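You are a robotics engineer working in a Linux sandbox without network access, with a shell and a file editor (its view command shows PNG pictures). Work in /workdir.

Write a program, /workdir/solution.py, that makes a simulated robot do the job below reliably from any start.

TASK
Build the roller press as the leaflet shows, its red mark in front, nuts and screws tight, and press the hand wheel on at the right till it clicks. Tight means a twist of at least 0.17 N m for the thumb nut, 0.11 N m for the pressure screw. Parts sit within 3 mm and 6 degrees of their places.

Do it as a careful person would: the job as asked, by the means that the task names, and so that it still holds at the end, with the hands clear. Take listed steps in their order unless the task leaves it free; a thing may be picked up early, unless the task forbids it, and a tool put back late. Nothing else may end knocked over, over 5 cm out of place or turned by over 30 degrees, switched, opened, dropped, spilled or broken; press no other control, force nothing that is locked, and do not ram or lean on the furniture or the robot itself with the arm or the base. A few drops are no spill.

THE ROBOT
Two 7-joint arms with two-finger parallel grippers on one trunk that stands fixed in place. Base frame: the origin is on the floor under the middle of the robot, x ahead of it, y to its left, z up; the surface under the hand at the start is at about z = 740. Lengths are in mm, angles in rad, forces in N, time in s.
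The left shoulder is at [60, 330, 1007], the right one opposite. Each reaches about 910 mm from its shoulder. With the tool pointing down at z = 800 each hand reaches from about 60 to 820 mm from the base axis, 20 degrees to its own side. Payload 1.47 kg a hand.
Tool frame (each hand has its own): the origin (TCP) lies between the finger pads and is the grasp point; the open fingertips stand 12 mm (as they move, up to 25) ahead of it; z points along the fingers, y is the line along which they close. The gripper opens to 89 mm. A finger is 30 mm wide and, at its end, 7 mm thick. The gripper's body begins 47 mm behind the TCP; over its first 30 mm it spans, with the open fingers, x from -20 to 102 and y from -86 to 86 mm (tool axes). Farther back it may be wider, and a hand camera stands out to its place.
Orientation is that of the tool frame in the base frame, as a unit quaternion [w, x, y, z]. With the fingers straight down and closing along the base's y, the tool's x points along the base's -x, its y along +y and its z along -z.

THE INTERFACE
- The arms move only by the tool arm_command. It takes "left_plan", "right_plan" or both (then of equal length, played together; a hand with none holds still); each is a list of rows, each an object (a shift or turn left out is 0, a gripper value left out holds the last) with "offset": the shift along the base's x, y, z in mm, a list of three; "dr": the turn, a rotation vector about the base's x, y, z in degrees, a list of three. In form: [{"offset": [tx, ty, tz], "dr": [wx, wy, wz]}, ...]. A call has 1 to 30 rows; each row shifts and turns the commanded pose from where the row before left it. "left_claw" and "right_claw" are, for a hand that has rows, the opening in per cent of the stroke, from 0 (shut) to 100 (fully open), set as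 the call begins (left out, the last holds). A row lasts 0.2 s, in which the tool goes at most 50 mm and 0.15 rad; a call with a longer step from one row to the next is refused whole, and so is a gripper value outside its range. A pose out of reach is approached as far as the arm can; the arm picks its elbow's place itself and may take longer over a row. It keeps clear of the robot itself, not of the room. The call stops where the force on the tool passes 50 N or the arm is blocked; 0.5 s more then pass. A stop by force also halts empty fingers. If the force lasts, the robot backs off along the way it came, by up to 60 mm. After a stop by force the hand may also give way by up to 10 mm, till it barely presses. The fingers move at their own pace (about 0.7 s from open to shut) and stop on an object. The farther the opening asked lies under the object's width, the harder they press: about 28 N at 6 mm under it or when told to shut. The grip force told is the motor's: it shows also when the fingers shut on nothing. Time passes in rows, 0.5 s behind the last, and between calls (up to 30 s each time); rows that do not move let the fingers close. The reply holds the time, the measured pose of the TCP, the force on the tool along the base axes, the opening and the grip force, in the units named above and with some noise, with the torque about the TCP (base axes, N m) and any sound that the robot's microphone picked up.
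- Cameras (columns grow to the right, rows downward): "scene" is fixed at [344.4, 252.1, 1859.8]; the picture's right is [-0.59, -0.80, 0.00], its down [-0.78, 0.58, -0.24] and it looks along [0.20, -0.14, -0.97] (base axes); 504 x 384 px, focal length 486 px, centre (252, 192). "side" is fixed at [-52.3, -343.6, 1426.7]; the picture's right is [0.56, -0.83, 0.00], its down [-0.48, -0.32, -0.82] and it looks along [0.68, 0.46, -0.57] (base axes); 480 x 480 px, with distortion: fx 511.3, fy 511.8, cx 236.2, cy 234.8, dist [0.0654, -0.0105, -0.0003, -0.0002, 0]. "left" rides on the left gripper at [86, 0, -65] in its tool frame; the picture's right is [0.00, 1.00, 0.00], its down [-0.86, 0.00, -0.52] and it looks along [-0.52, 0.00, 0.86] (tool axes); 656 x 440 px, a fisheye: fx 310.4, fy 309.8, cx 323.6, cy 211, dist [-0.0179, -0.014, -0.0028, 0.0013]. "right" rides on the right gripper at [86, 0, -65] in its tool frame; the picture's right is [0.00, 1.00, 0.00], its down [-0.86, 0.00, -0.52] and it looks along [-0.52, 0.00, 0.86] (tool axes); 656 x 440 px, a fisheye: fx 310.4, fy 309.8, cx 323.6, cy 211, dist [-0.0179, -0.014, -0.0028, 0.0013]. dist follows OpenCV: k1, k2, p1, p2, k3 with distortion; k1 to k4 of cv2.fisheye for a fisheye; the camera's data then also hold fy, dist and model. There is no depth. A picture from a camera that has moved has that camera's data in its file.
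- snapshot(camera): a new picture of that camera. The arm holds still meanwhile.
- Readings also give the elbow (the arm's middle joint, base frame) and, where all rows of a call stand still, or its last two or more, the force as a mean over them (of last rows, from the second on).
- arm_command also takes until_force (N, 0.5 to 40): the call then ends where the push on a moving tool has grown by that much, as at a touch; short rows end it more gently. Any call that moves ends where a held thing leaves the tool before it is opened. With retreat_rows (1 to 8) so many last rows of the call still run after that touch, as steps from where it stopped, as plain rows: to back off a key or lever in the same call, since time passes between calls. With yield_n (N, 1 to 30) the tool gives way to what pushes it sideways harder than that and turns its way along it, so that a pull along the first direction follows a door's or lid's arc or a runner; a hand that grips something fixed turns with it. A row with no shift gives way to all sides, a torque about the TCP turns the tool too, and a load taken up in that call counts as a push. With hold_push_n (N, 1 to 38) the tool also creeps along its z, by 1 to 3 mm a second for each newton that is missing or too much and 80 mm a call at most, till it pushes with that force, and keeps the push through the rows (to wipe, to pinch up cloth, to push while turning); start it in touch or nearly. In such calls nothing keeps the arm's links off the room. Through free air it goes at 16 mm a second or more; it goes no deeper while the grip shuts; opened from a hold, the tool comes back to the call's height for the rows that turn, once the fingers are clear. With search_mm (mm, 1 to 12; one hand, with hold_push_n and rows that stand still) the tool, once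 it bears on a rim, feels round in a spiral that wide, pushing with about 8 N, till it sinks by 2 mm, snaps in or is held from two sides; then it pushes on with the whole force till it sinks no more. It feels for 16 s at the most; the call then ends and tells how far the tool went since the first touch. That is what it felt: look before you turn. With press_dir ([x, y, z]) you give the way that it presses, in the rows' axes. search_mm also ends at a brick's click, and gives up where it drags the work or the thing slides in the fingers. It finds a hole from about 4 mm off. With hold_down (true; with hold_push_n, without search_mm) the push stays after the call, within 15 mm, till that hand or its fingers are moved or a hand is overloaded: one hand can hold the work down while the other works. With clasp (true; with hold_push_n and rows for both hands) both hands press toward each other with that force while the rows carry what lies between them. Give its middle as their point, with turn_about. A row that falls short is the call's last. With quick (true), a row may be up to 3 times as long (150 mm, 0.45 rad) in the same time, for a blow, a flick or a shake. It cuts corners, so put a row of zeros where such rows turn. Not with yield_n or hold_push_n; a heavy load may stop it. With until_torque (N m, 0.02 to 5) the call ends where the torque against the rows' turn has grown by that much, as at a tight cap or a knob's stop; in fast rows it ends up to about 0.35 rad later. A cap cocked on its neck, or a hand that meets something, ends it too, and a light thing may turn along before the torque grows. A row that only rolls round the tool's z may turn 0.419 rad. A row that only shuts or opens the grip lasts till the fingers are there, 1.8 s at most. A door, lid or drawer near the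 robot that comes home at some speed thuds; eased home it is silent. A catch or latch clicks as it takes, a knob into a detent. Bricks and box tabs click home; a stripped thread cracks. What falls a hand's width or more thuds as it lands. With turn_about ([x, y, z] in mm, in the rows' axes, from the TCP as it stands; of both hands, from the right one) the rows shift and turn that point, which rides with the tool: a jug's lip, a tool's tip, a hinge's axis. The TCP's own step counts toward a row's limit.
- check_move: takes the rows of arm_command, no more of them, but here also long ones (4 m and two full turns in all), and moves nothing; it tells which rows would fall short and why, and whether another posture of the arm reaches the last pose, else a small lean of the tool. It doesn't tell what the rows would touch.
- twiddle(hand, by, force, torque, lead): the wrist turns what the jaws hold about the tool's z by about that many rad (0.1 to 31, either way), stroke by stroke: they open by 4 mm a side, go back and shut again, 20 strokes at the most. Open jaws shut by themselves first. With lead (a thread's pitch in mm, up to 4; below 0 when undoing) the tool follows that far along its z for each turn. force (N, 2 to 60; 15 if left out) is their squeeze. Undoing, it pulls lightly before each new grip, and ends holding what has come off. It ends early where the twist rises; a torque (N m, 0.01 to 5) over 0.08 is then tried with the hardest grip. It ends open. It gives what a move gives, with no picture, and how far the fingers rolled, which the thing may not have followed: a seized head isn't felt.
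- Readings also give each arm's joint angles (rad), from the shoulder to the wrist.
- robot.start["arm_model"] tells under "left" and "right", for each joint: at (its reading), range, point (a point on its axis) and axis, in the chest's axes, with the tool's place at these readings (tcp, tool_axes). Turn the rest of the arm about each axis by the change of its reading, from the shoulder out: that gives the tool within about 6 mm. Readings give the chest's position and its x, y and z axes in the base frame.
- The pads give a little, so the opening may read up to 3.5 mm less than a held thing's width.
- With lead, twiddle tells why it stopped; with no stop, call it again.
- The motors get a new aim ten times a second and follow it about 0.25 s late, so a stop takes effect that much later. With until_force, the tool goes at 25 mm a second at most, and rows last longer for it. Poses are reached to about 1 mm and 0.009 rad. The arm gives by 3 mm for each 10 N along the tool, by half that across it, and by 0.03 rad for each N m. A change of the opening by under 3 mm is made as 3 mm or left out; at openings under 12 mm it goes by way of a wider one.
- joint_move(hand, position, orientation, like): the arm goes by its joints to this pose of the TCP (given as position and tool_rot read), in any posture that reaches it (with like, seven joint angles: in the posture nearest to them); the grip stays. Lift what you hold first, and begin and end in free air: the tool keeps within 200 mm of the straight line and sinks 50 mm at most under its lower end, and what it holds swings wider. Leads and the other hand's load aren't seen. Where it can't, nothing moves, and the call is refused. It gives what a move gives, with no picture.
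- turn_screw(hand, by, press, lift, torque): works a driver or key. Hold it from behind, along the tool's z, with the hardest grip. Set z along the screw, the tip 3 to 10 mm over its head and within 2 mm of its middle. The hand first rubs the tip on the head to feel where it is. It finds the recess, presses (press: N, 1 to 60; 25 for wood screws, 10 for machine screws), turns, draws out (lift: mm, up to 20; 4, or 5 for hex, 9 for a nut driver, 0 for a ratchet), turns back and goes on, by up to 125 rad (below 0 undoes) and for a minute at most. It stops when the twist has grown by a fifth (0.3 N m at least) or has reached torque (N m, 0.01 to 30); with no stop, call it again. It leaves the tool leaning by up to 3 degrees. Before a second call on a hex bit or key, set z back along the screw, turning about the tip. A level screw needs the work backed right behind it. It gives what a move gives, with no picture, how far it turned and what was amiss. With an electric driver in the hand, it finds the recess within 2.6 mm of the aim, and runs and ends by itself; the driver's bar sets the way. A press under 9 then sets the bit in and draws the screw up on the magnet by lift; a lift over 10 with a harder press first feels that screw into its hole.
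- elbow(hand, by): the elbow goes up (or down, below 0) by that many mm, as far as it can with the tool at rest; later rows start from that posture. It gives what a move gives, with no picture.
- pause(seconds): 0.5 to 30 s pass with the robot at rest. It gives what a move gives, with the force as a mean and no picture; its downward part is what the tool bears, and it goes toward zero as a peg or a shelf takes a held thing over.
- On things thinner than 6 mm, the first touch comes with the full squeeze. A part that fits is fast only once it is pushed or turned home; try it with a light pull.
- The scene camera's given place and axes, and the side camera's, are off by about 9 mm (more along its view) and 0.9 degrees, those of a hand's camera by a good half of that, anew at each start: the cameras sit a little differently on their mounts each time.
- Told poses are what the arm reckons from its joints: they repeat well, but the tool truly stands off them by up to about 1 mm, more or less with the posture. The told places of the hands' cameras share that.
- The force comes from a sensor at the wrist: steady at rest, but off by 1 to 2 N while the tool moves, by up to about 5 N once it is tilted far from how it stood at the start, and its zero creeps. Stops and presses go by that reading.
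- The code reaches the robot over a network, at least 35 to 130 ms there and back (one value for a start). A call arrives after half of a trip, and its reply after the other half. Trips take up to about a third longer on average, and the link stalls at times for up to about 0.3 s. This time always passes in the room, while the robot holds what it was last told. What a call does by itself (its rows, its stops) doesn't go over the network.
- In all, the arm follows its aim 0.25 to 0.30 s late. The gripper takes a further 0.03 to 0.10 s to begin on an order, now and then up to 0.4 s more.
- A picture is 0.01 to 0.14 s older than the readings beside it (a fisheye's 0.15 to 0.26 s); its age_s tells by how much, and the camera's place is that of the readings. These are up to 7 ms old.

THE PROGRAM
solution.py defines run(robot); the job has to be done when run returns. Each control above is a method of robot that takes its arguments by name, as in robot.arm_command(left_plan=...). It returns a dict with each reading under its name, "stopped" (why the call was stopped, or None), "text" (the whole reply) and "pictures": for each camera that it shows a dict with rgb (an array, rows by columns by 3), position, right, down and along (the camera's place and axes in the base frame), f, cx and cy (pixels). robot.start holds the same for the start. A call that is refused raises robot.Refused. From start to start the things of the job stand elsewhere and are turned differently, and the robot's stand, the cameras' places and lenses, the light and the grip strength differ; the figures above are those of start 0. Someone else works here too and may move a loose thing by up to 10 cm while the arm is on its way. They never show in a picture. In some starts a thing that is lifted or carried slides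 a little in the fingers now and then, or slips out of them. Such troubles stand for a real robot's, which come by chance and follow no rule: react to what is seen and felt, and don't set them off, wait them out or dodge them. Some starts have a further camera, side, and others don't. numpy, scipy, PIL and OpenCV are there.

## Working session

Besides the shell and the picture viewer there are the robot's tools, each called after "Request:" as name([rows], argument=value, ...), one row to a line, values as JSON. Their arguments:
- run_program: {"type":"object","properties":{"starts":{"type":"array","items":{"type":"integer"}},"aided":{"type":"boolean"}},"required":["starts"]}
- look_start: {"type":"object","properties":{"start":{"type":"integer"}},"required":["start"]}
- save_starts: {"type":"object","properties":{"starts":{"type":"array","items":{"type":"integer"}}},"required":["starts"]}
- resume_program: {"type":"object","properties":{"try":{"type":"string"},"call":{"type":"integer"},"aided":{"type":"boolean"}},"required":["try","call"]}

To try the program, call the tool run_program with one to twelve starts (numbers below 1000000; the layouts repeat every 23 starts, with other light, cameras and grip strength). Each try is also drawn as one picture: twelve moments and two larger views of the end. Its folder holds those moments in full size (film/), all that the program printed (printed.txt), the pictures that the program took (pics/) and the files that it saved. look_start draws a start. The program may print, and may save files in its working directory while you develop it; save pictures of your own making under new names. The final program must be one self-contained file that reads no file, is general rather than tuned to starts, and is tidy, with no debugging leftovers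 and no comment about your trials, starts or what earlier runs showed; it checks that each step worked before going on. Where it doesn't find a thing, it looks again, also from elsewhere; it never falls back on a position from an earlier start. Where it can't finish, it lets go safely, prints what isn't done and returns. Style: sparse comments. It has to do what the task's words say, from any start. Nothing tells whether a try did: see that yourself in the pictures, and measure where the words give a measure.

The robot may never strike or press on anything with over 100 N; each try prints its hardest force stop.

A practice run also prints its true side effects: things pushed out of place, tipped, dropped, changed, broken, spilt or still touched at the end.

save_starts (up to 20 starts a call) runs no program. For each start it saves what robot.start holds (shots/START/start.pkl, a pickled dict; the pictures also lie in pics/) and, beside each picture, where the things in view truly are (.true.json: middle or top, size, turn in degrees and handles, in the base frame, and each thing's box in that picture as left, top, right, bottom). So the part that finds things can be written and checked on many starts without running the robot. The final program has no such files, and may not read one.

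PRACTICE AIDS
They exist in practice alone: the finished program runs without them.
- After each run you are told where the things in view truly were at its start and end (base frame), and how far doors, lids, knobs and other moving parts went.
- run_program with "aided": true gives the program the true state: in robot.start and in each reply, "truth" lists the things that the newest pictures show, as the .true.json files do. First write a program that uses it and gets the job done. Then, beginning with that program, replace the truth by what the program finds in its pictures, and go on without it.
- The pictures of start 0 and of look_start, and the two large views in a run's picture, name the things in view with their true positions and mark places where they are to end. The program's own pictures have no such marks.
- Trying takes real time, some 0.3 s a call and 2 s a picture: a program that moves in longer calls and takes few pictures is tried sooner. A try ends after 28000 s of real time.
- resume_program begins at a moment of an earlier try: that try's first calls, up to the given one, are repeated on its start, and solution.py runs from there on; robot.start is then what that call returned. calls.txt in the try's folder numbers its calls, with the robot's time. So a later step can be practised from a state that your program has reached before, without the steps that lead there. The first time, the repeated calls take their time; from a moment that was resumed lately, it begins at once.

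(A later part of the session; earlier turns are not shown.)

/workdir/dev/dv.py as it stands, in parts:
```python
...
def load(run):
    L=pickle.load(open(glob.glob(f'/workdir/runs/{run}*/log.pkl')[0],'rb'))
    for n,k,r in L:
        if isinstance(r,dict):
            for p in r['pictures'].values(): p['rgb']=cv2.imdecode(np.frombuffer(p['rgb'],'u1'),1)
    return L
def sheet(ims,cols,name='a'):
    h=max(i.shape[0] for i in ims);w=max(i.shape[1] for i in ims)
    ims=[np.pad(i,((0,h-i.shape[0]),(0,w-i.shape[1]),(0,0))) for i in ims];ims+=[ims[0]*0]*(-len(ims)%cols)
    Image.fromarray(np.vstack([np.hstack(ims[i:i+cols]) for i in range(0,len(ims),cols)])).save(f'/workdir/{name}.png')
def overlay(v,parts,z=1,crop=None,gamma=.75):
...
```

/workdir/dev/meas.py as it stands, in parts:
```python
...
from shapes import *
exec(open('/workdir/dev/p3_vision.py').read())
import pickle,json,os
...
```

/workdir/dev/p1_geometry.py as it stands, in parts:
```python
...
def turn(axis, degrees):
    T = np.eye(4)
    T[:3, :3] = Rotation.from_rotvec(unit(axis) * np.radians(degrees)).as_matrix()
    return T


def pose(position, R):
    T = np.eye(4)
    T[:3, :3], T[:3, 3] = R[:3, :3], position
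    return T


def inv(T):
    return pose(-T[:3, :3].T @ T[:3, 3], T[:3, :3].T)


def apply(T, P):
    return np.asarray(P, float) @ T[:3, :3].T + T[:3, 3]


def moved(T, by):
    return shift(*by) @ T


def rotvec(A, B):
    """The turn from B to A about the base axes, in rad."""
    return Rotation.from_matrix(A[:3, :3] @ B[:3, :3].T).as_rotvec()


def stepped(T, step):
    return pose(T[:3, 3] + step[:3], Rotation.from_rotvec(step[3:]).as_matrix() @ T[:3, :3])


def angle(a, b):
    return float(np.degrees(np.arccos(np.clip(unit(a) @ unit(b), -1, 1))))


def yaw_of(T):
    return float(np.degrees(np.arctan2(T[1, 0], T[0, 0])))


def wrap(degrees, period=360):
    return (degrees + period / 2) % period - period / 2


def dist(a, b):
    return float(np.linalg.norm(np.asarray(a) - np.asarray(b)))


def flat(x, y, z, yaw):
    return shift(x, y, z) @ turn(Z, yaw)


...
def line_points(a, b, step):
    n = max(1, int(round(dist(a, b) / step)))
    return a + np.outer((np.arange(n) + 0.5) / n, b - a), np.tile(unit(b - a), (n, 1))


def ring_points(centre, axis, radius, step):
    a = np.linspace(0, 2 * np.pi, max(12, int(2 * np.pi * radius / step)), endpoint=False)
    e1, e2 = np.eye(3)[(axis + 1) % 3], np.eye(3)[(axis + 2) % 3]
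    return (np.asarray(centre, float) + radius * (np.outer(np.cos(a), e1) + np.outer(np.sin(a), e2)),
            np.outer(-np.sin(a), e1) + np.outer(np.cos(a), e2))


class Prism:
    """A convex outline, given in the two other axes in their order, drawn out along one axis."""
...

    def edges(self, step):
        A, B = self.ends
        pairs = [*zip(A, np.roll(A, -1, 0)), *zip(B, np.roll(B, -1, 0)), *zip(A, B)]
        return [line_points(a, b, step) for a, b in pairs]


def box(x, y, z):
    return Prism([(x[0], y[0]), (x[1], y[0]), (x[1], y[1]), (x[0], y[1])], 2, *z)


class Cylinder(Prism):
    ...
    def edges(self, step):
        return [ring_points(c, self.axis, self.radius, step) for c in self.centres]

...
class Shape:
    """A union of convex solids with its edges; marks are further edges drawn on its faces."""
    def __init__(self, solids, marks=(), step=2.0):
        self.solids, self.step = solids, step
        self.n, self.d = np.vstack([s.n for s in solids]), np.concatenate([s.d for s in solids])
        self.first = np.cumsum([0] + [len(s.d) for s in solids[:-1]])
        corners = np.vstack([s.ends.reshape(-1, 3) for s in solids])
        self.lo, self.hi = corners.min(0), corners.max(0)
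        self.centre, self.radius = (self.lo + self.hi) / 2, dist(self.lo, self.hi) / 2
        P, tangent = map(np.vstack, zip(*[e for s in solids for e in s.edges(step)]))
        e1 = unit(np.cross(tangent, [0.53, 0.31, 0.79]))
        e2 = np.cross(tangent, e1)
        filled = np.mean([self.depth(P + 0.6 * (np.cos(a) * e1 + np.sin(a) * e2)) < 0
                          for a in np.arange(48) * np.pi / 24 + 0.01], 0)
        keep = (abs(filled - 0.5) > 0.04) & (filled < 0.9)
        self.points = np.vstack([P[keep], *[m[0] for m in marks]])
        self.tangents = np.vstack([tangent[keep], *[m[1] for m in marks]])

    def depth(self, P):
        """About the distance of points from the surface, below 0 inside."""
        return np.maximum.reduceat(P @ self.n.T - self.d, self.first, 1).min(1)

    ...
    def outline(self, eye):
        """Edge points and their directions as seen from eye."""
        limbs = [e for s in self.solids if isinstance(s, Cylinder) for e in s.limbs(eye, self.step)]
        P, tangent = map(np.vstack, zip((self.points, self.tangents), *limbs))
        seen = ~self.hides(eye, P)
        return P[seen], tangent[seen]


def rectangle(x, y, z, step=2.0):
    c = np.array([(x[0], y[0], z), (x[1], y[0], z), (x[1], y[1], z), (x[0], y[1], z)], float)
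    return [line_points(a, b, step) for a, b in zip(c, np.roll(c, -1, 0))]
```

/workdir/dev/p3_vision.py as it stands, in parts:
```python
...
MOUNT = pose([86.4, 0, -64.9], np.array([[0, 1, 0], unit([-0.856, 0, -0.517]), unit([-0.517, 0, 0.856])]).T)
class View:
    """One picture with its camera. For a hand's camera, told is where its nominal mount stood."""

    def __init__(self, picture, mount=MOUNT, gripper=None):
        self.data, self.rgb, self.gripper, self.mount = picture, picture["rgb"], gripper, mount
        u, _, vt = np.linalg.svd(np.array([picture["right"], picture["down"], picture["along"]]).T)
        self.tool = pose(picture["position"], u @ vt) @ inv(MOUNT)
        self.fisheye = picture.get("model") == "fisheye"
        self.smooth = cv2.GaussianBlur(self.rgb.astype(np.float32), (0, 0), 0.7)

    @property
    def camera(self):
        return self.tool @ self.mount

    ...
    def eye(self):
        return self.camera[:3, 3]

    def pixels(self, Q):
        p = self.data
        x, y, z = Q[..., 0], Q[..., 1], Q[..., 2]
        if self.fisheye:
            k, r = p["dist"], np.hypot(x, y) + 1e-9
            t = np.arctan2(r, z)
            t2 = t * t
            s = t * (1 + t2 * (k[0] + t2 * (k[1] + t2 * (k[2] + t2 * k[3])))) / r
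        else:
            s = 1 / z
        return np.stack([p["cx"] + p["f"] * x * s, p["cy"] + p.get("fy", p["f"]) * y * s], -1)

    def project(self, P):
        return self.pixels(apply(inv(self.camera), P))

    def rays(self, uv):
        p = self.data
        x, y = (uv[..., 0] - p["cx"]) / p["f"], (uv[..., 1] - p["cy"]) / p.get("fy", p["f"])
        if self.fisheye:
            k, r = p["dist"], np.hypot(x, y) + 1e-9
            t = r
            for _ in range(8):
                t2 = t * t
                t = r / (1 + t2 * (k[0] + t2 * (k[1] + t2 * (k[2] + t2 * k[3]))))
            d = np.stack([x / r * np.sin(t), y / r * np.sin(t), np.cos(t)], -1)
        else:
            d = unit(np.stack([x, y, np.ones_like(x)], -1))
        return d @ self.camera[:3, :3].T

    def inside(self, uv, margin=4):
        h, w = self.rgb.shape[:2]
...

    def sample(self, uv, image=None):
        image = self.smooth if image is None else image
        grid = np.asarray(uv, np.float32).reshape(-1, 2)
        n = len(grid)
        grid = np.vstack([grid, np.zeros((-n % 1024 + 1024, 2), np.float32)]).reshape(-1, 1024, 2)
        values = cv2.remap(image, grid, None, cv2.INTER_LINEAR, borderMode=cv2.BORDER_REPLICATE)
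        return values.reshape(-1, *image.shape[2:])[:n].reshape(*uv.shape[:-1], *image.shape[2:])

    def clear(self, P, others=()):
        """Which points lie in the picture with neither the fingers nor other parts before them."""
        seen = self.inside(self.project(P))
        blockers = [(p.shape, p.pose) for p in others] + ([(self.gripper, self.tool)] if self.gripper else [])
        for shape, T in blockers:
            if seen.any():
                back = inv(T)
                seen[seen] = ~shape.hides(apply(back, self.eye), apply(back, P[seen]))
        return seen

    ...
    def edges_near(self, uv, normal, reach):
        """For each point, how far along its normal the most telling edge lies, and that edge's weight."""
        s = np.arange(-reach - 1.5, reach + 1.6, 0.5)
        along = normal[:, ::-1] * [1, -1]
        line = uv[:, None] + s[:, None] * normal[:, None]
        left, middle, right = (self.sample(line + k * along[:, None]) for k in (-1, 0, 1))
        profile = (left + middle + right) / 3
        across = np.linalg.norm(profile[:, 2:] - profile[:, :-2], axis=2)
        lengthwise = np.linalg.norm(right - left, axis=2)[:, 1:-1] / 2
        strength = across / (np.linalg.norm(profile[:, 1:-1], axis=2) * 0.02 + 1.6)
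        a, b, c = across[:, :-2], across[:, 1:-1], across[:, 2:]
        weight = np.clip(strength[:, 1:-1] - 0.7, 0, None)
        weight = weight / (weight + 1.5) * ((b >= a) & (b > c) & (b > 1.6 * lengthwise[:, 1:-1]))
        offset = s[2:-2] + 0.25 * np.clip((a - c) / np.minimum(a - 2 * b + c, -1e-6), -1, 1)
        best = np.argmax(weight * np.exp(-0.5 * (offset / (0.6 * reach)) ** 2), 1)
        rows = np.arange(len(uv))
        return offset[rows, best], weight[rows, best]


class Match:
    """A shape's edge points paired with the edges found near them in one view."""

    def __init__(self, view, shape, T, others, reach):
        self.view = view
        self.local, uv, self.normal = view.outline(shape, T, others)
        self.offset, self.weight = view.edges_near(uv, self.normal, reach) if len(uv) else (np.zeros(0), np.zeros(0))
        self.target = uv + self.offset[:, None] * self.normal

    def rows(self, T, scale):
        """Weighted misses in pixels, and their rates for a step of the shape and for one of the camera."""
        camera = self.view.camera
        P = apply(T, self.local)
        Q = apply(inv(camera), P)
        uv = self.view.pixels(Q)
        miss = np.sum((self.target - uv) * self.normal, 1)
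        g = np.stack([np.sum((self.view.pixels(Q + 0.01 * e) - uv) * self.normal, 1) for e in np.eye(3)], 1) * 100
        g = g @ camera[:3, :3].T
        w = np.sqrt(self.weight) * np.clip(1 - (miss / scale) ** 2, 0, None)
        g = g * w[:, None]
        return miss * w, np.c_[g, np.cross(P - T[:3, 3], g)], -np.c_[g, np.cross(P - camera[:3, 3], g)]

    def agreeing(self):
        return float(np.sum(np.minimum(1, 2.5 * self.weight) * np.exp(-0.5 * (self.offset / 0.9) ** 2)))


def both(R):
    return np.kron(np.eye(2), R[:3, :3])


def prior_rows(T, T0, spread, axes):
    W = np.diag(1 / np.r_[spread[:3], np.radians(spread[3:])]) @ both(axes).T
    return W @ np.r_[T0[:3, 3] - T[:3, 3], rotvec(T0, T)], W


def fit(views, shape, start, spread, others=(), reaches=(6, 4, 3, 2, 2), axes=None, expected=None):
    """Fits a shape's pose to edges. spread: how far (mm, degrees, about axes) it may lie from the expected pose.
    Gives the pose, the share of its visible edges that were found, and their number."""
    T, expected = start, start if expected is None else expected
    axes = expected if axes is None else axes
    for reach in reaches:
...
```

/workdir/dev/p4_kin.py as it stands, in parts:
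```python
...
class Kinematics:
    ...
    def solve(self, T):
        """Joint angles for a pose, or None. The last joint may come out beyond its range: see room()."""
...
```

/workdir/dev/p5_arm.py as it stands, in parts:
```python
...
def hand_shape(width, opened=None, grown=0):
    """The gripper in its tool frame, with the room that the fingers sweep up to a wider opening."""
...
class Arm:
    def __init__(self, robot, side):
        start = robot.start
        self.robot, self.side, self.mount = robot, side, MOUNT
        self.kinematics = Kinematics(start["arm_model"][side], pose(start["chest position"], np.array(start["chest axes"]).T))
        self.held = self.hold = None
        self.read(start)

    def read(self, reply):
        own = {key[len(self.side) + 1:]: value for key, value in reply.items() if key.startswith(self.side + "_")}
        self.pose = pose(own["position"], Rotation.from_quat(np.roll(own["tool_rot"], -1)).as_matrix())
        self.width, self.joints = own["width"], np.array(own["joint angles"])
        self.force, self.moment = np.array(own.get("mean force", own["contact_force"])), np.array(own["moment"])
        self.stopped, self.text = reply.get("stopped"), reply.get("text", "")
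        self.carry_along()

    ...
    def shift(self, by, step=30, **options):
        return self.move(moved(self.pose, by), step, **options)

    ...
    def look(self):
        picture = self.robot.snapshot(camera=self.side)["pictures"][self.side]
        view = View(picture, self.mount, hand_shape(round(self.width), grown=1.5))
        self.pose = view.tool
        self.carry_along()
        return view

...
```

```bash
cd /workdir/dev && python - <<'E'
import re
s=open('p1_geometry.py').read()
s=s.replace('''        self.centre, self.radius = (self.lo + self.hi) / 2, dist(self.lo, self.hi) / 2
''','''        self.centre, self.radius = (self.lo + self.hi) / 2, dist(self.lo, self.hi) / 2
        self.corners = corners
        self.skin = np.vstack([corners] + [e[0] for s in solids for e in Prism.edges(s, 7)])
''')
s=s.replace('''    def edges(self, step):
        A, B = self.ends
        pairs = [*zip(A, np.roll(A, -1, 0)), *zip(B, np.roll(B, -1, 0)), *zip(A, B)]
        return [line_points(a, b, step) for a, b in pairs]
''','''    def edges(self, step):
        A, B = self.ends
        pairs = [*zip(A, np.roll(A, -1, 0)), *zip(B, np.roll(B, -1, 0)), *zip(A, B)]
        return [line_points(a, b, step) for a, b in pairs]
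''')
open('p1_geometry.py','w').write(s)
E
cat > p2_parts.py <<'E'


# ---------------------------------------------------------------- the parts (mm; in the press x is back, y left, z up)

TABLE, BOARD = 740.0, 746.0
SAME, HALF_TURN = np.eye(4), turn(Z, 180)
STUDS = [(29 * a, 63.2 * b) for b in (1, -1) for a in (1, -1)]


def mirrored(outlines, half):
    return [Prism(np.array(o) * [side, 1], 1, -half, half) for o in outlines for side in (-1, 1)]


def holes(places, z, radius):
    return [ring_points((x, 0, z), 2, radius, 1) for x in places]


class Kind:
    """A sort of part. colours: rows of middles and spreads of View.tint; rests: the ways it can lie, with their heights
    over the board; twins: the turns that leave it the same, as does any turn about round_axis;
    pinches: the point, closing direction and width of each way to take it."""

    def __init__(self, name, count, shape, colours, rests, twins, pinches, round_axis=None):
        self.name, self.count, self.shape, self.colours = name, count, shape, np.array(colours)
        self.twins, self.pinches, self.round_axis = twins, pinches, round_axis
        self.rests = [shift(z=lift - apply(R, shape.corners)[:, 2].min()) @ R @ shift(*-shape.centre * 0) for R, lift in rests]


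class Part:
    def __init__(self, kind, T):
        self.kind, self.shape, self.pose, self.seat = kind, kind.shape, T, None

    @property
    def centre(self):
        return apply(self.pose, self.shape.centre)


def over(z):
    """The half turn about x that swaps the heights 0 and z."""
    return shift(z=z) @ turn(X, 180)


GREY, BLACK = [-0.2, 0.4, -0.3, 0.08, 0.12, 0.7], [-0.2, 0.45, -1.4, 0.14, 0.18, 0.6]
GREEN, RED = [-0.9, 0.2, -1.2, 0.3, 0.2, 0.7], [0.9, 0.3, -1.0, 0.35, 0.25, 0.7]
BRASS, BROWN = [0.1, -0.9, -0.6, 0.2, 0.35, 0.8], [0.4, 0, -0.8, 0.13, 0.16, 0.5]
WHITE = [-0.14, 0.26, 0.1, 0.05, 0.08, 0.25]
ON_SIDE = turn(X, 90)

BASE = Kind("base", 1, Shape([box((-95, 95), (-85, 85), (0, 14))] + [Cylinder(2.9, 2, 14, 126, at) for at in STUDS],
                             rectangle((-91, -78.8), (-25, 25), 14), 3),
            [BLACK], [(SAME, 0)], [SAME], [])
CHEEK = Kind("cheek", 2, Shape([box((-84, 84), (-9, 9), (0, 10))] + mirrored([
    [(14, 0), (42, 0), (42, 92), (16, 92), (14, 88)], [(14, 0), (84, 0), (84, 32), (14, 32)],
    [(14, 0), (66.4, 0), (66.4, 38), (64.5, 42), (14, 42)], [(84, 0), (73.6, 0), (73.6, 38), (75.5, 42), (84, 42)]], 9),
    holes((-29, 29), 92, 3.3) + holes((-29, 29), 0, 3.3)),
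    [GREEN], [(SAME, 0), (ON_SIDE, 0)], [SAME, HALF_TURN], [((0, 0, 80), X, 84)])
BEARING = Kind("bearing", 4, Shape([box((-13.6, 13.6), (-13.5, 13.5), (0, 12))] + mirrored([
    [(5.35, 0), (13.6, 0), (13.6, 24), (8.4, 24), (5.35, 20)]], 13.5) + [
    box((13.6 * a, 18 * a), (9.55 * b, 13.5 * b), (0, 24)) for a in (-1, 1) for b in (-1, 1)], step=1.3),
    [BRASS], [(SAME, 0), (over(24), 0), (ON_SIDE, 0), (turn(Y, 90), 0)], [SAME, HALF_TURN], [((0, 0, 12), Y, 27)])
RUNNER = Kind("runner", 2, Shape([Cylinder(8, 1, -52.6, 52.6), Cylinder(3, 1, -72, 72)]),
              [WHITE], [(SAME, 0)], [SAME, HALF_TURN], [((0, 0, 0), X, 16)], 1)
ROLLER = Kind("bed roller", 1, Shape([Cylinder(16, 1, -47, 47), Cylinder(5, 1, -77, 77)]),
              [GREY], [(SAME, 0)], [SAME, HALF_TURN], [((0, 0, 0), X, 32)], 1)
DRIVE = Kind("drive roller", 1, Shape([Cylinder(16, 1, -47, 47), Cylinder(5, 1, -104, 77), Cylinder(9, 1, -85, -82)]),
             [BLACK], [(SAME, 0)], [SAME], [((0, 0, 0), X, 32)], 1)
BED = Kind("sliding bed", 1, Shape([box((-92, 92), (-52.5, 52.5), (0, 6)), box((-66, 66), (-45, 45), (0, 6.6))] + [
    box((80 * a, 92 * a), (-25, 25), (0, 22)) for a in (-1, 1)], step=3),
    [BROWN, WHITE], [(SAME, 3)], [SAME, HALF_TURN], [((86, 0, 15), X, 12)])
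BRIDGE = Kind("bridge", 2, Shape([box((-42, 42), (-9, 9), (0, 10))], holes((-29, 0, 29), 10, 3.3) + holes((-29, 0, 29), 0, 3.3)),
              [RED], [(SAME, 6), (SAME, 0), (ON_SIDE, 0)], [SAME, HALF_TURN, over(10), over(10) @ HALF_TURN], [((0, 0, 5), Y, 18)])
NUT = Kind("thumb nut", 4, Shape([Cylinder(10.8, 2, 0, 14)], holes([0], 14, 3) + holes([0], 0, 3), 1.3),
           [GREY], [(SAME, 0), (ON_SIDE, 0)], [SAME, over(14)], [((0, 0, 7), Y, 21.6)], 2)
SCREW = Kind("pressure screw", 2, Shape([Cylinder(13.6, 2, 40, 53), Cylinder(2.9, 2, 0, 40)], step=1.5),
             [BLACK], [(SAME, 0), (turn(X, 75), 0), (over(53), 0)], [SAME], [((0, 0, 46.5), Y, 27)], 2)
WHEEL = Kind("hand wheel", 1, Shape([Cylinder(38, 1, -7, 7), Cylinder(11, 1, -11, 11)], [
    ring_points((0, side * y, 0), 1, r, 1.5) for side in (-1, 1) for y, r in ((7, 27), (11, 5.1))]),
    [GREEN], [(SAME, 0), (ON_SIDE, 0)], [SAME, HALF_TURN], [((0, 0, 0), X, 76)], 1)
SOCKET = Kind("screw stand", 2, Shape([Cylinder(9, 2, 0, 10)], holes([0], 10, 3.2), 1.3), [[0, 0, 0, 1, 1, 1]], [(SAME, 0)], [SAME], [], 2)
KINDS = [BASE, CHEEK, BED, DRIVE, ROLLER, RUNNER, BRIDGE, WHEEL, BEARING, SCREW, NUT]
E
sed -i 's/ @ R @ shift(\*-shape.centre \* 0) for/ @ R for/' p2_parts.py
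python - <<'E'
s=open('/workdir/dev/p3_vision.py').read()
a=s.index('class Match:')
s=s[:a]+'''class Match:
    """The edge points of a part paired with the edges found near them in one view, in the frame T that it moves with."""

    def __init__(self, view, part, others, T):
        self.view, self.part = view, part
        local, _, self.normal = view.outline(part.shape, part.pose, [o for o in others if o is not part])
        self.local = apply(inv(T) @ part.pose, local)

    def seek(self, T, reach):
        uv = self.view.project(apply(T, self.local))
        self.offset, self.weight = self.view.edges_near(uv, self.normal, reach)
        self.target = uv + self.offset[:, None] * self.normal
        return self

    def rows(self, T, scale):
        """Weighted misses in pixels, and their rates for a step of the frame and for one of the camera."""
        camera = self.view.camera
        P = apply(T, self.local)
        Q = apply(inv(camera), P)
        uv = self.view.pixels(Q)
        miss = np.sum((self.target - uv) * self.normal, 1)
        g = np.stack([np.sum((self.view.pixels(Q + 0.01 * e) - uv) * self.normal, 1) for e in np.eye(3)], 1) * 100
        w = 0.5 * np.sqrt(self.weight) * np.clip(1 - (miss / scale) ** 2, 0, None)
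        g = g @ camera[:3, :3].T * w[:, None]
        return miss * w, np.c_[g, np.cross(P - T[:3, 3], g)], -np.c_[g, np.cross(P - camera[:3, 3], g)]

    def agreeing(self):
        return float(np.sum(np.minimum(1, 2.5 * self.weight) * np.exp(-0.5 * (self.offset / 0.9) ** 2)))


def matches_of(views, parts, others, T=None):
    found = [Match(v, p, others, p.pose if T is None else T) for v in views for p in parts if v.faces(p)]
    return [m for m in found if len(m.local) > 5]


def both(R):
    return np.kron(np.eye(2), R[:3, :3])


def prior_rows(T, expected, spread, axes=SAME):
    W = np.diag(1 / np.r_[spread[:3], np.radians(spread[3:])]) @ both(axes).T
    return W @ np.r_[expected[:3, 3] - T[:3, 3], rotvec(expected, T)], W


def agreement(views, parts, others=()):
    """The share of the parts' visible edges that the pictures show, and how many edge points are visible."""
    found = [m.seek(m.part.pose, 2) for m in matches_of(views, parts, [*parts, *others])]
    count = sum(len(m.local) for m in found)
    return sum(m.agreeing() for m in found) / max(count, 1), count


def fit(views, parts, spread, others=(), reaches=(6, 4, 3, 2, 2), axes=SAME, expected=None):
    """Moves parts as one until their edges lie on those of the pictures, and gives their agreement.
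    spread: how far (mm, degrees; about axes) the first part's middle may lie from where it is expected."""
    middle = shift(*parts[0].shape.centre)
    T = parts[0].pose @ middle
    expected, links = T if expected is None else expected @ middle, [inv(T) @ p.pose for p in parts]
    for i, reach in enumerate(reaches):
        if i % 2 == 0:
            found = matches_of(views, parts, [*parts, *others], T)
        for m in found:
            m.seek(T, reach)
        for scale in (2.0, 1.2, 0.9):
            rows = [m.rows(T, scale * reach) for m in found] + [prior_rows(T, expected, spread, axes)]
            r, J = np.concatenate([r[0] for r in rows]), np.vstack([r[1] for r in rows])
            T = stepped(T, np.linalg.solve(J.T @ J, J.T @ r))
        for p, link in zip(parts, links):
            p.pose = T @ link
    return agreement(views, parts, others)


def adjust(views, parts, reaches):
    """Fits the cameras' mounts and the places of resting parts to all views together. A reach of None pairs whole outlines."""
    arms = list({v.arm: None for v in views})
    blocks = {thing: np.arange(6 * i, 6 * i + 6) for i, thing in enumerate([*parts, *views, *arms])}
    first = {p: p.pose for p in parts}
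    for reach in reaches:
        found = [m.seek(m.part.pose, reach or 2) for m in matches_of(views, parts, parts)]
        if not reach:
            for m in found:
                score, by = m.view.best_shift(m.part, 32)
                m.target = m.view.project(apply(m.part.pose, m.local)) + by
                m.weight = np.full(len(m.local), max(score - 0.4, 0))
        for scale in (2.0, 1.2, 0.9) if reach else (60, 40, 20, 12, 8):
            H, g = np.zeros((6 * len(blocks),) * 2), np.zeros(6 * len(blocks))
            terms = [([p], *prior_rows(p.pose, first[p], (20, 20, 0.3, 0.3, 0.3, 10))) for p in parts]
            terms += [([v], *prior_rows(v.tool, v.told, (0.4, 0.4, 0.4, 0.06, 0.06, 0.06))) for v in views]
            terms += [([a], *prior_rows(a.mount, MOUNT, (4, 4, 4, 0.5, 0.5, 0.5))) for a in arms]
            for m in found:
                v = m.view
                r, of_part, of_camera = m.rows(m.part.pose, scale * (reach or 1))
                of_tool = of_camera + np.c_[np.zeros((len(r), 3)), np.cross(v.eye - v.tool[:3, 3], of_camera[:, :3])]
                terms.append(([m.part, v, v.arm], r, np.c_[of_part, of_tool, of_camera @ both(v.tool)]))
            for things, r, J in terms:
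                at = np.concatenate([blocks[t] for t in things])
                H[np.ix_(at, at)] += J.T @ J
                g[at] += J.T @ r
            step = np.linalg.solve(H, g)
            for things, name in ((parts, "pose"), (views, "tool"), (arms, "mount")):
                for t in things:
                    setattr(t, name, stepped(getattr(t, name), step[blocks[t]]))
'''
s=s.replace('''    """One picture with its camera. For a hand's camera, told is where its nominal mount stood."""

    def __init__(self, picture, mount=MOUNT, gripper=None):
        self.data, self.rgb, self.gripper, self.mount = picture, picture["rgb"], gripper, mount
''','''    """One picture of a hand's camera."""

    def __init__(self, picture, arm, gripper):
        self.data, self.rgb, self.arm, self.gripper = picture, picture["rgb"], arm, gripper
''').replace('''        self.tool = pose(picture["position"], u @ vt) @ inv(MOUNT)
        self.fisheye = picture.get("model") == "fisheye"
''','''        self.tool = self.told = pose(picture["position"], u @ vt) @ inv(MOUNT)
''').replace("return self.tool @ self.mount","return self.tool @ self.arm.mount")
a=s.index('    def pixels(self');b=s.index('    def sample(self')
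s=s[:a]+'''    def pixels(self, Q):
        p, r = self.data, np.hypot(Q[..., 0], Q[..., 1]) + 1e-9
        t = np.minimum(np.arctan2(r, Q[..., 2]), 1.4)
        return Q[..., :2] * (t * self.stretch(t) / r)[..., None] * [p["f"], p["fy"]] + [p["cx"], p["cy"]]

    def stretch(self, t):
        k, t2 = self.data["dist"], t * t
        return 1 + t2 * (k[0] + t2 * (k[1] + t2 * (k[2] + t2 * k[3])))

    def project(self, P):
        return self.pixels(apply(inv(self.camera), P))

    def rays(self, uv):
        p = self.data
        q = (uv - [p["cx"], p["cy"]]) / [p["f"], p["fy"]]
        t = r = np.linalg.norm(q, axis=-1, keepdims=True) + 1e-9
        for _ in range(8):
            t = r / self.stretch(t)
        return np.concatenate([q / r * np.sin(t), np.cos(t)], -1) @ self.camera[:3, :3].T

    def inside(self, uv, margin=4):
        h, w = self.rgb.shape[:2]
        u, v = uv[..., 0], uv[..., 1]
        return (np.minimum(np.minimum(u, w - 1 - u), np.minimum(v, h - 1 - v)) > margin) & (
            np.hypot(u - self.data["cx"], v - self.data["cy"]) < 318 - margin)

    def faces(self, part):
        return dist(self.eye, part.centre) < 470 and self.inside(self.project(part.centre), -part.shape.radius)

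'''+s[b:]
s=s.replace('''        blockers = [(p.shape, p.pose) for p in others] + ([(self.gripper, self.tool)] if self.gripper else [])
        for shape, T in blockers:
            if seen.any():
''','''        for shape, T in [(p.shape, p.pose) for p in others] + [(self.gripper, self.tool)]:
            if seen.any():
''')
s=s.replace('''        return offset[rows, best], weight[rows, best]
''','''        return offset[rows, best], weight[rows, best]

    @functools.cached_property
    def tint(self):
        """Logarithms of red and of blue over green, and of green."""
        r, g, b = np.log(self.smooth + 4).transpose(2, 0, 1)
        return np.dstack([r - g, b - g, g])

    def silhouette(self, shape, T):
        mask = np.zeros(self.rgb.shape[:2], np.uint8)
        for solid in shape.solids:
            a, b = solid.ends
            points = np.concatenate([a, b, (a + b) / 2, (a + np.roll(a, 1, 0)) / 2, (b + np.roll(b, 1, 0)) / 2])
            cv2.fillConvexPoly(mask, cv2.convexHull((16 * self.project(apply(T, points))).astype(np.int32)), 1, shift=4)
        return mask

    def coloured(self, kind):
        """How well each pixel has one of the kind's colours, told against that of the board."""
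        if kind not in self.cache:
            tint = self.tint - self.arm.wood
            self.cache[kind] = np.max([np.exp(-0.25 * np.sum(((tint - c[:3]) / c[3:]) ** 2, 2) ** 2 / 4)
                                       for c in kind.colours], 0).astype(np.float32)
        return self.cache[kind]

    def ridges(self, blur):
        """Edges as vectors at twice their direction's angle."""
        if blur not in self.cache:
            gx, gy = (cv2.Sobel(self.smooth, cv2.CV_32F, *order) / 8 for order in ((1, 0), (0, 1)))
            field = np.dstack([np.sum(gx * gx - gy * gy, 2), np.sum(2 * gx * gy, 2)])
            floor = (np.linalg.norm(self.smooth, axis=2) * 0.02 + 1.6) ** 2
            field /= (np.linalg.norm(field, axis=2) + 4 * floor)[..., None]
            self.cache[blur] = cv2.GaussianBlur(field, (0, 0), blur) * min(1 + 0.5 * blur, 2.5)
        return self.cache[blur]

    def best_shift(self, part, reach):
        """How well, by colour and edges, the part's image fits when shifted by up to reach pixels, and that shift."""
        _, uv, normal = self.outline(part.shape, part.pose)
        body = self.silhouette(part.shape, part.pose)
        if len(uv) < 10 or not body.any():
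            return 0.0, np.zeros(2)
        x, y, w, h = cv2.boundingRect(body)
        blur = int(np.clip(max(w, h) / 35, 1, 4))
        pad = 3 + blur
        body = np.pad(body[y:y + h, x:x + w], pad)
        band = cv2.dilate(body, np.ones((2 * pad + 1,) * 2, np.uint8)) - body
        kernel = np.zeros((*body.shape, 3), np.float32)
        kernel[..., 0] = 0.6 * body / body.sum() - 0.3 * band / band.sum()
        u, v = np.clip(np.round(uv).astype(int) - [x - pad, y - pad], 0, np.array(body.shape[::-1]) - 1).T
        np.add.at(kernel[..., 1:], (v, u), np.c_[normal[:, 0] ** 2 - normal[:, 1] ** 2, 2 * normal.prod(1)] / len(uv))
        move = np.float32([[1, 0, pad + reach - x], [0, 1, pad + reach - y]])
        size = (body.shape[1] + 2 * reach, body.shape[0] + 2 * reach)
        window = np.dstack([cv2.warpAffine(a, move, size, flags=cv2.INTER_NEAREST) for a in (self.coloured(part.kind), self.ridges(blur))])
        _, score, _, at = cv2.minMaxLoc(cv2.matchTemplate(window, kernel, cv2.TM_CCORR))
        return score, np.array(at, float) - reach
''').replace('''(0, 0), 0.7)
''','''(0, 0), 0.7)
        self.cache = {}
''')
open('/workdir/dev/p3_vision.py','w').write(s)
s=open('/workdir/dev/p5_arm.py').read()
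s=s.replace("View(picture, self.mount,","View(picture, self,").replace("self.held = self.hold = None","self.held = self.hold = self.wood = None")
open('/workdir/dev/p5_arm.py','w').write(s)
E
cat > p6_find.py <<'E'


# ---------------------------------------------------------------- finding things

GRID = np.stack(np.meshgrid(np.arange(250, 1100, 4.0), np.arange(-700, 900, 4.0), indexing="ij"), -1)


def on_level(view, uv, z):
    rays = view.rays(uv)
    return view.eye + rays * ((z - view.eye[2]) / np.minimum(rays[..., 2:], -0.05))


def from_above(view, image, z):
    """An image laid out on the level z over GRID; nan where the view does not show it well."""
    P = np.dstack([GRID, np.full(GRID.shape[:2], z)])
    uv = view.project(P)
    free = view.sample(uv, view.silhouette(view.gripper, view.tool)) == 0
    good = view.inside(uv) & free & (np.linalg.norm(P - view.eye, axis=2) < 1.5 * (view.eye[2] - z) + 30)
    values = view.sample(uv, image)
    values[~good] = np.nan
    return values


def find_board(views):
    """Learns the colour of the board in each camera. Gives the board's frame and its half sides."""
    votes, seen = np.zeros(GRID.shape[:2]), np.zeros(GRID.shape[:2])
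    for arm in {v.arm for v in views}:
        maps = np.array([from_above(v, v.tint, BOARD) for v in views if v.arm is arm])
        tints = maps[np.isfinite(maps[..., 0])]
        warm = tints[(abs(tints[:, 0] - 0.18) < 0.18) & (abs(tints[:, 1] + 0.42) < 0.25)]
        arm.wood = np.median(warm[warm[:, 2] > np.percentile(warm[:, 2], 30)], 0)
        votes += np.all(abs(maps - arm.wood) < [0.08, 0.16, 0.7], -1).sum(0)
        seen += np.isfinite(maps[..., 0]).sum(0)
    wood = ndimage.binary_opening(votes > 0.4 * seen + 0.01, iterations=2)
    labels, _ = ndimage.label(ndimage.binary_dilation(wood, iterations=5))
    cells = GRID[wood & (labels == np.bincount(labels[wood]).argmax())]
    (x, y), sides, degrees = cv2.minAreaRect(cells.astype(np.float32))
    yaw = wrap(degrees, 90)
    return flat(x, y, BOARD, yaw), np.array(sides)[::1 if abs(wrap(degrees - yaw, 180)) < 45 else -1] / 2
E
cat >> dv.py <<'E'
class FakeRobot:
    def __init__(s,L): s.start=L[0][2]
def survey(run):
    L=load(run);R=FakeRobot(L);A={h:Arm(R,h) for h in('left','right')}
    V=[View(r['pictures'][k['camera']],A[k['camera']],hand_shape(89,grown=1.5)) for n,k,r in L if n=='snapshot'][:8]
    return A,V
NAMES={'press base':BASE,'side cheek':CHEEK,'brass bearing':BEARING,'thin runner':RUNNER,'bed roller':ROLLER,'drive roller':DRIVE,'sliding bed':BED,'red bridge':BRIDGE,'thumb nut':NUT}
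def truth(s):
    seen={}
    for f in glob.glob(f'/workdir/shots/{s%23}/pics/*.true.json'):
        for t in json.load(open(f))['things']: seen[(t['name'],tuple(t['centre']))]=t
    out=[]
    for t in seen.values():
        k=NAMES[t['name']];T=flat(*t['centre'],t['yaw']+(180 if k.round_axis==1 else 90))
        if k is BEARING and t['tilt']>90: T=T@turn(X,180)
        out.append(Part(k,T@shift(*-k.shape.centre)))
    return out
RUNS=['009_start9','009_start12','009_start13','010_start5','010_start6','010_start19','010_start0','010_start8']
E
cat > t2.py <<'E'
from dv import *
stats={}
for run in RUNS:
    t=time.time();A,V=survey(run);B,half=find_board(V)
    P=[p for p in truth(int(run.split('start')[1])) if p.kind in(BASE,CHEEK,BRIDGE,DRIVE,ROLLER,RUNNER)]
    adjust(V,P,[None,5,3,2,2])
    print(run,B[:2,3],round(yaw_of(B),1),half,[a.wood for a in A.values()],round(time.time()-t,1))
    print('   ',[np.r_[a.mount[:3,3]-MOUNT[:3,3],np.degrees(rotvec(a.mount,MOUNT))] for a in A.values()],np.array([agreement(V,[p],P)[0] for p in P]))
    P+=[p for p in truth(int(run.split('start')[1])) if p.kind in(BEARING,NUT,BED)]
    for v in V:
        for p in P:
            if not v.faces(p) or dist(v.eye,p.centre)>400: continue
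            m=cv2.erode(v.silhouette(p.shape,p.pose),np.ones((5,5)))
            for o in P:
                if o is not p and v.faces(o): m&=1-v.silhouette(o.shape,o.pose)
            m&=1-v.silhouette(v.gripper,v.tool); m&=v.smooth.max(2)>6
            stats.setdefault(p.kind.name,[]).append((v.tint-v.arm.wood)[m>0][::3])
for k,s in stats.items():
    s=np.vstack(s);print(k,*[np.percentile(s[:,i],[3,16,50,84,97]) for i in range(3)])
pickle.dump(stats,open('stats.pkl','wb'))
E
python t2.py
```

```text
009_start9 [628.26  84.26] 0.9 [165.18 436.88] [array([ 0.18, -0.34,  5.13], dtype=float32), array([ 0.18, -0.35,  5.14], dtype=float32)] 4.8
    [array([ 9.72,  3.16, -4.21,  0.44, -0.52, -0.07]), array([-3.33,  2.42, -5.22, -0.07, -0.09, -0.03])] [0.76 0.77 0.72 0.85 0.58 0.93 0.84 0.61 0.94]
009_start12 [604. 128.] 0.0 [170. 436.] [array([ 0.21, -0.36,  5.22], dtype=float32), array([ 0.2 , -0.35,  5.21], dtype=float32)] 5.0
    [array([ 6.99,  1.93, -0.04,  0.5 ,  0.37,  0.17]), array([-1.33,  0.33,  0.39, -0.16, -0.28,  0.07])] [0.8  0.82 0.75 0.84 0.59 0.93 0.84 0.59 0.94]
009_start13 [716.  40.] 0.0 [182. 456.] [array([ 0.15, -0.33,  4.95], dtype=float32), array([ 0.14, -0.33,  5.09], dtype=float32)] 4.6
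    [array([-9.28,  2.59, 14.89, -0.72, -0.18, -0.18]), array([-3.61, -0.04,  4.64, -0.34, -0.17,  0.12])] [0.8  0.79 0.7  0.86 0.56 0.9  0.86 0.61 0.92]
010_start5 [635.11  41.79] -0.3 [165.24 434.61] [array([ 0.19, -0.33,  5.02], dtype=float32), array([ 0.17, -0.35,  5.12], dtype=float32)] 4.2
    [array([ 0.06, -5.56, -2.95, -0.21,  0.01, -0.13]), array([ 2.56,  0.56, -7.38, -0.52, -0.17,  0.06])] [0.79 0.75 0.7  0.84 0.55 0.93 0.84 0.6  0.95]
010_start6 [606. 136.] 0.0 [168. 452.] [array([ 0.15, -0.33,  5.29], dtype=float32), array([ 0.08, -0.31,  5.28], dtype=float32)] 4.5
    [array([ 3.82, -2.2 , -9.9 ,  0.28,  0.23,  0.07]), array([-1.77, -4.15,  5.1 ,  0.27, -0.35, -0.52])] [0.78 0.78 0.66 0.82 0.6  0.87 0.85 0.58 0.92]
010_start19 [677.17 172.6 ] -1.0 [176.38 441.67] [array([ 0.23, -0.35,  4.97], dtype=float32), array([ 0.16, -0.32,  5.15], dtype=float32)] 3.8
    [array([-0.66, -5.48,  9.2 ,  0.03,  0.32, -0.12]), array([-7.28,  0.16,  0.34,  0.5 ,  0.62,  0.25])] [0.77 0.77 0.64 0.83 0.52 0.88 0.81 0.57 0.89]
010_start0 [609.3  177.37] -1.8 [170.85 442.28] [array([ 0.14, -0.38,  5.29], dtype=float32), array([ 0.15, -0.34,  5.35], dtype=float32)] 3.1
    [array([-1.57, -1.42,  4.64,  0.07,  0.03, -0.42]), array([ 5.85, -0.34, -6.22, -0.18,  0.69,  0.2 ])] [0.77 0.83 0.75 0.83 0.65 0.92 0.83 0.65 0.94]
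010_start8 [605.19 228.04] -0.9 [163.17 438.27] [array([ 0.19, -0.33,  5.16], dtype=float32), array([ 0.23, -0.37,  4.99], dtype=float32)] 3.7
    [array([ 2.85, -5.98, -8.54, -0.28, -0.41,  0.  ]), array([ 6.49,  1.88, -7.5 , -0.14, -0.05,  0.6 ])] [0.79 0.76 0.66 0.81 0.55 0.9  0.82 0.56 0.89]
cheek [-0.56 -0.46 -0.34 -0.19 -0.07] [-0.15 -0.07 -0.    0.14  0.19] [-1.64 -1.35 -1.04 -0.51 -0.29]
bearing [-0.07  0.06  0.1   0.21  0.29] [-1.19 -0.82 -0.55 -0.46 -0.23] [-1.19 -0.88 -0.47 -0.06  0.38]
sliding bed [-0.12 -0.11 -0.1   0.2   0.29] [-0.16 -0.04  0.18  0.19  0.2 ] [-0.8  -0.54  0.13  0.23  0.26]
base [-0.16 -0.15 -0.13 -0.07  0.05] [0.13 0.27 0.31 0.33 0.34] [-1.17 -0.94 -0.78 -0.63 -0.52]
thumb nut [-0.17 -0.16 -0.14 -0.07  0.02] [-0.01  0.22  0.29  0.32  0.33] [-0.86 -0.45  0.04  0.32  0.44]
bed roller [-0.18 -0.15 -0.12 -0.06 -0.01] [0.08 0.19 0.27 0.31 0.34] [-0.6  -0.44 -0.22  0.21  0.39]
drive roller [-0.15 -0.11 -0.07  0.    0.08] [0.01 0.18 0.29 0.33 0.36] [-1.76 -1.56 -1.1  -0.49  0.11]
runner [-0.18 -0.15 -0.13 -0.11 -0.09] [0.19 0.22 0.24 0.28 0.33] [-0.12  0.12  0.24  0.34  0.4 ]
bridge [0.41 0.49 0.57 0.67 0.85] [-0.16  0.11  0.18  0.2   0.23] [-1.89 -1.06 -0.76 -0.59 -0.5 ]
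```

```bash
cd /workdir/dev && python - <<'E'
s=open('p2_parts.py').read()
a=s.index('GREY, BLACK =');b=s.index('ON_SIDE =')
s=s[:a]+'''GREY, WHITE = [-0.13, 0.28, -0.05, 0.06, 0.1, 0.5], [-0.13, 0.25, 0.22, 0.055, 0.09, 0.22]
SLATE, BLACK = [-0.13, 0.31, -0.85, 0.06, 0.09, 0.35], [-0.08, 0.28, -1.3, 0.09, 0.16, 0.55]
GREEN, RED = [-0.4, 0.02, -1, 0.17, 0.14, 0.6], [0.65, 0.17, -0.9, 0.22, 0.18, 0.6]
BRASS, BROWN = [0.1, -0.75, -0.45, 0.16, 0.33, 0.65], [0.27, -0.03, -0.65, 0.1, 0.13, 0.4]
CREAM = [-0.11, 0.19, 0.15, 0.05, 0.07, 0.25]
'''+s[b:]
s=s.replace('[BLACK], [(SAME, 0)], [SAME], [])','[SLATE], [(SAME, 0)], [SAME], [])').replace('[BROWN, WHITE], [(SAME, 3)]','[BROWN, CREAM], [(SAME, 6), (SAME, 0)]')
s=s.replace('''@ R for R, lift in rests]
''','''@ R for R, lift in rests]

    def period(self, rest):
        """After how many degrees of yaw the resting part looks the same."""
        P = apply(rest, self.shape.corners)
        middle = shift(*apply(rest, self.shape.centre))
        same = [a for a in (22.5, 180) if self.shape.depth(apply(inv(rest) @ middle @ turn(Z, a) @ inv(middle), P)).max() < 0.3]
        return {22.5: 1, 180: 180}[same[0]] if same else 360
''')
s=s.replace('''        self.kind, self.shape, self.pose, self.seat = kind, kind.shape, T, None
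''','''        self.kind, self.shape, self.pose, self.seat, self.quality = kind, kind.shape, T, None, 0.0
''')
open('p2_parts.py','w').write(s)
s=open('p3_vision.py').read()
s=s.replace("*prior_rows(a.mount, MOUNT, (4, 4, 4, 0.5, 0.5, 0.5)))","*prior_rows(a.mount, MOUNT, (4, 4, 9, 0.5, 0.5, 0.5), MOUNT))")
s=s.replace("np.exp(-0.25 * np.sum(((tint - c[:3]) / c[3:]) ** 2, 2) ** 2 / 4)","np.exp(-np.sum(((tint - c[:3]) / c[3:]) ** 2, 2) ** 2 / 16)")
open('p3_vision.py','w').write(s)
E
cat >> p6_find.py <<'E'


LEVEL, LOOSE = (6, 6, 0.1, 0.05, 0.05, 8), (6, 6, 4, 6, 6, 8)


def colour_share(views, part, others):
    hits = total = 0
    for view in views:
        if view.faces(part):
            v, u = np.nonzero(view.silhouette(part.shape, part.pose))
            uv = np.c_[u, v][::max(1, len(u) // 150)]
            points = view.eye + view.rays(uv) * (dist(view.eye, part.centre) - 0.3 * part.shape.radius)
            u, v = uv[view.clear(points, [o for o in others if o is not part])].T
            hits, total = hits + view.coloured(part.kind)[v, u].sum(), total + len(u)
    return hits / max(total, 1)


def settle(part, views, others, reaches=(4, 3, 2, 2)):
    """Refines a resting part's pose, as lying flat unless the pictures tell otherwise, and rates it."""
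    share, _ = fit(views, [part], LEVEL, others, reaches)
    if len([v for v in views if v.faces(part)]) > 1 and share > 0.2:
        free = Part(part.kind, part.pose)
        free_share, _ = fit(views, [free], LOOSE, [o for o in others if o is not part], (8, 6, 4, 3, 2, 2))
        if free_share > share + 0.08:
            share, part.pose = free_share, free.pose
    part.quality = share * min(1, 0.2 + 1.3 * colour_share(views, part, others))
    return part


def guesses(kind, view, spot, reach, keep):
    """The best fitting ways for a part to lie near a spot."""
    found = []
    for rest in kind.rests:
        period, middle = kind.period(rest), apply(rest, kind.shape.centre)
        tried = []
        for yaw in np.arange(0, period, 7.5 if kind.shape.radius > 40 else 15):
            part = Part(kind, flat(*spot, BOARD, yaw) @ shift(-middle[0], -middle[1]) @ rest)
            if not view.inside(view.project(part.centre), -30):
                continue
            score, by = view.best_shift(part, int(reach * view.data["f"] / dist(view.eye, part.centre)) + 2)
            part.pose = moved(part.pose, on_level(view, view.project(part.centre) + by, part.centre[2]) - part.centre)
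            tried.append((score, part))
        scores = np.array([t[0] for t in tried])
        found += [t for t, s, a, b in zip(tried, scores, np.roll(scores, 1), np.roll(scores, -1)) if s >= max(a, b)]
    found.sort(key=lambda t: -t[0])
    return [part for score, part in found[:keep] if score > max(0.25, 0.65 * found[0][0])]


def overlap(a, b):
    return dist(a.centre, b.centre) < a.shape.radius + b.shape.radius and min(
        p.shape.depth(apply(inv(p.pose) @ q.pose, q.shape.skin)).min() for p, q in ((a, b), (b, a))) < -2.5


def clearest(views, point, radius, others):
    ring = ring_points(point, 2, radius, radius / 2)[0]
    return max(views, key=lambda v: v.clear(ring, others).mean() * (v.eye[2] - point[2]) / dist(v.eye, point) ** 1.5)


def hunt(kind, count, views, known, area, alone=False):
    """Finds up to count further parts of a kind in an area of GRID. alone: each is fitted in its clearest view only."""
    z = BOARD + apply(kind.rests[0], kind.shape.centre)[2] * (0.2 if kind is BASE else 1)
    maps = []
    for view in views:
        image = view.coloured(kind).copy()
        for part in known:
            if view.faces(part):
                image[cv2.dilate(view.silhouette(part.shape, part.pose), np.ones((3, 3))) > 0] = np.nan
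        maps.append(from_above(view, image, z))
    evidence = np.nansum(maps, 0) / (np.isfinite(maps).sum(0) + 0.5)
    evidence = ndimage.gaussian_filter(evidence * area, kind.shape.radius / 12)
    reach, found, pool = 10 + 0.35 * kind.shape.radius, [], []
    for _ in range(count + 5):
        if evidence.max() < 0.03:
            break
        spot = GRID.reshape(-1, 2)[evidence.argmax()]
        evidence[np.linalg.norm(GRID - spot, axis=2) < reach] = 0
        view = clearest(views, np.r_[spot, z], kind.shape.radius, known)
        for part in guesses(kind, view, spot, reach, 8 if kind is BEARING else 4):
            fit([view], [part], LEVEL, known, (7, 5, 3))
            pool.append(settle(part, [view] if alone else views, known + found))
        best = max(pool, key=lambda p: p.quality, default=None)
        if best and best.quality > kind.sure and not any(overlap(best, p) for p in known + found):
            found.append(best)
            evidence[best.shape.depth(apply(inv(best.pose), np.c_[GRID.reshape(-1, 2), np.full(evidence.size, z)])).reshape(evidence.shape) < 12] = 0
        pool = [p for p in pool if not any(overlap(p, o) for o in known + found)]
        if len(found) == count:
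            return found
    for part in sorted(pool, key=lambda p: -p.quality):
        if len(found) < count and part.quality > 0.6 * kind.sure and not any(overlap(part, p) for p in found):
            found.append(part)
    return found


def within(frame, half, margin=0):
    """The cells of GRID in a rectangle."""
    return np.all(abs((GRID - frame[:2, 3]) @ frame[:2, :2]) < np.add(half, margin), -1)


def face_mark(base, views):
    """Turns the base's frame so that its mark lies on the red."""
    mark = np.array([(-85, y, 14) for y in range(-18, 19, 6)])

    def redness(T):
        P = apply(T, mark)
        return sum((v.sample(v.project(P), v.coloured(BRIDGE)) * v.clear(P)).sum() for v in views)

    base.pose = max(base.pose, base.pose @ HALF_TURN, key=redness)
E
python - <<'E'
s=open('/workdir/dev/p2_parts.py').read()
s=s.replace("        self.twins, self.pinches, self.round_axis = twins, pinches, round_axis\n","        self.twins, self.pinches, self.round_axis, self.sure = twins, pinches, round_axis, 0.5\n")
open('/workdir/dev/p2_parts.py','w').write(s)
E
cat > t3.py <<'E'
from dv import *
def stock(V):
    B,half=find_board(V);area=within(B,half,45);P=[]
    for k in(BASE,CHEEK,BRIDGE,RUNNER): P+=hunt(k,k.count,V,P,area,True)
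    adjust(V,P,[None,5,3,2])
    B,half=find_board(V);area=within(B,half,45);P=[]
    for k in KINDS: P+=hunt(k,k.count,V,P,area)
    face_mark(P[0],V)
    return B,half,P
if __name__=='__main__':
  for run in [RUNS[int(i)] for i in sys.argv[1]]:
    t=time.time();A,V=survey(run);B,half,P=stock(V);Tr=truth(int(run.split('start')[1]))
    print(run,round(time.time()-t),half,len(P))
    o=[]
    for p in P:
        q=min([q for q in Tr if q.kind is p.kind],key=lambda q:dist(q.centre,p.centre),default=None)
        e=dist(q.centre,p.centre) if q else 99
        o.append('%s q%.2f '%(p.kind.name[:6],p.quality)+('e%.1f/%.0f'%(e,wrap(yaw_of(p.pose)-yaw_of(q.pose),360 if p.kind in(BASE,DRIVE) else 180 if p.kind is not NUT else 1)) if e<8 else str(p.centre.round(1)))+' t%.0f'%angle(p.pose[:3,2],Z))
    print('  ',' | '.join(o))
    sheet([overlay(v,P) for v in V],3,'s'+run[9:])
    for v in V: v.cache={}
    pickle.dump([(p.kind.name,p.pose) for p in P]+[B,half],open('lay%s.pkl'%run[9:],'wb'))
E
(python t3.py 0123 > o1.txt 2>&1 & python t3.py 4567 > o2.txt 2>&1; wait; cat o1.txt o2.txt)
```

```text
Traceback (most recent call last):
  File "/workdir/dev/t3.py", line 12, in <module>
    t=time.time();A,V=survey(run);B,half,P=stock(V);Tr=truth(int(run.split('start')[1]))
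                                           ~~~~~^^^
  File "/workdir/dev/t3.py", line 5, in stock
    adjust(V,P,[None,5,3,2])
    ~~~~~~^^^^^^^^^^^^^^^^^^
  File "p3_vision.py", line 248, in adjust
    H[np.ix_(at, at)] += J.T @ J
    ~^^^^^^^^^^^^^^^^
IndexError: index 90 is out of bounds for axis 0 with size 90
Traceback (most recent call last):
  File "/workdir/dev/t3.py", line 12, in <module>
    t=time.time();A,V=survey(run);B,half,P=stock(V);Tr=truth(int(run.split('start')[1]))
                                           ~~~~~^^^
  File "/workdir/dev/t3.py", line 5, in stock
    adjust(V,P,[None,5,3,2])
    ~~~~~~^^^^^^^^^^^^^^^^^^
  File "p3_vision.py", line 248, in adjust
    H[np.ix_(at, at)] += J.T @ J
    ~^^^^^^^^^^^^^^^^
IndexError: index 90 is out of bounds for axis 0 with size 90
```

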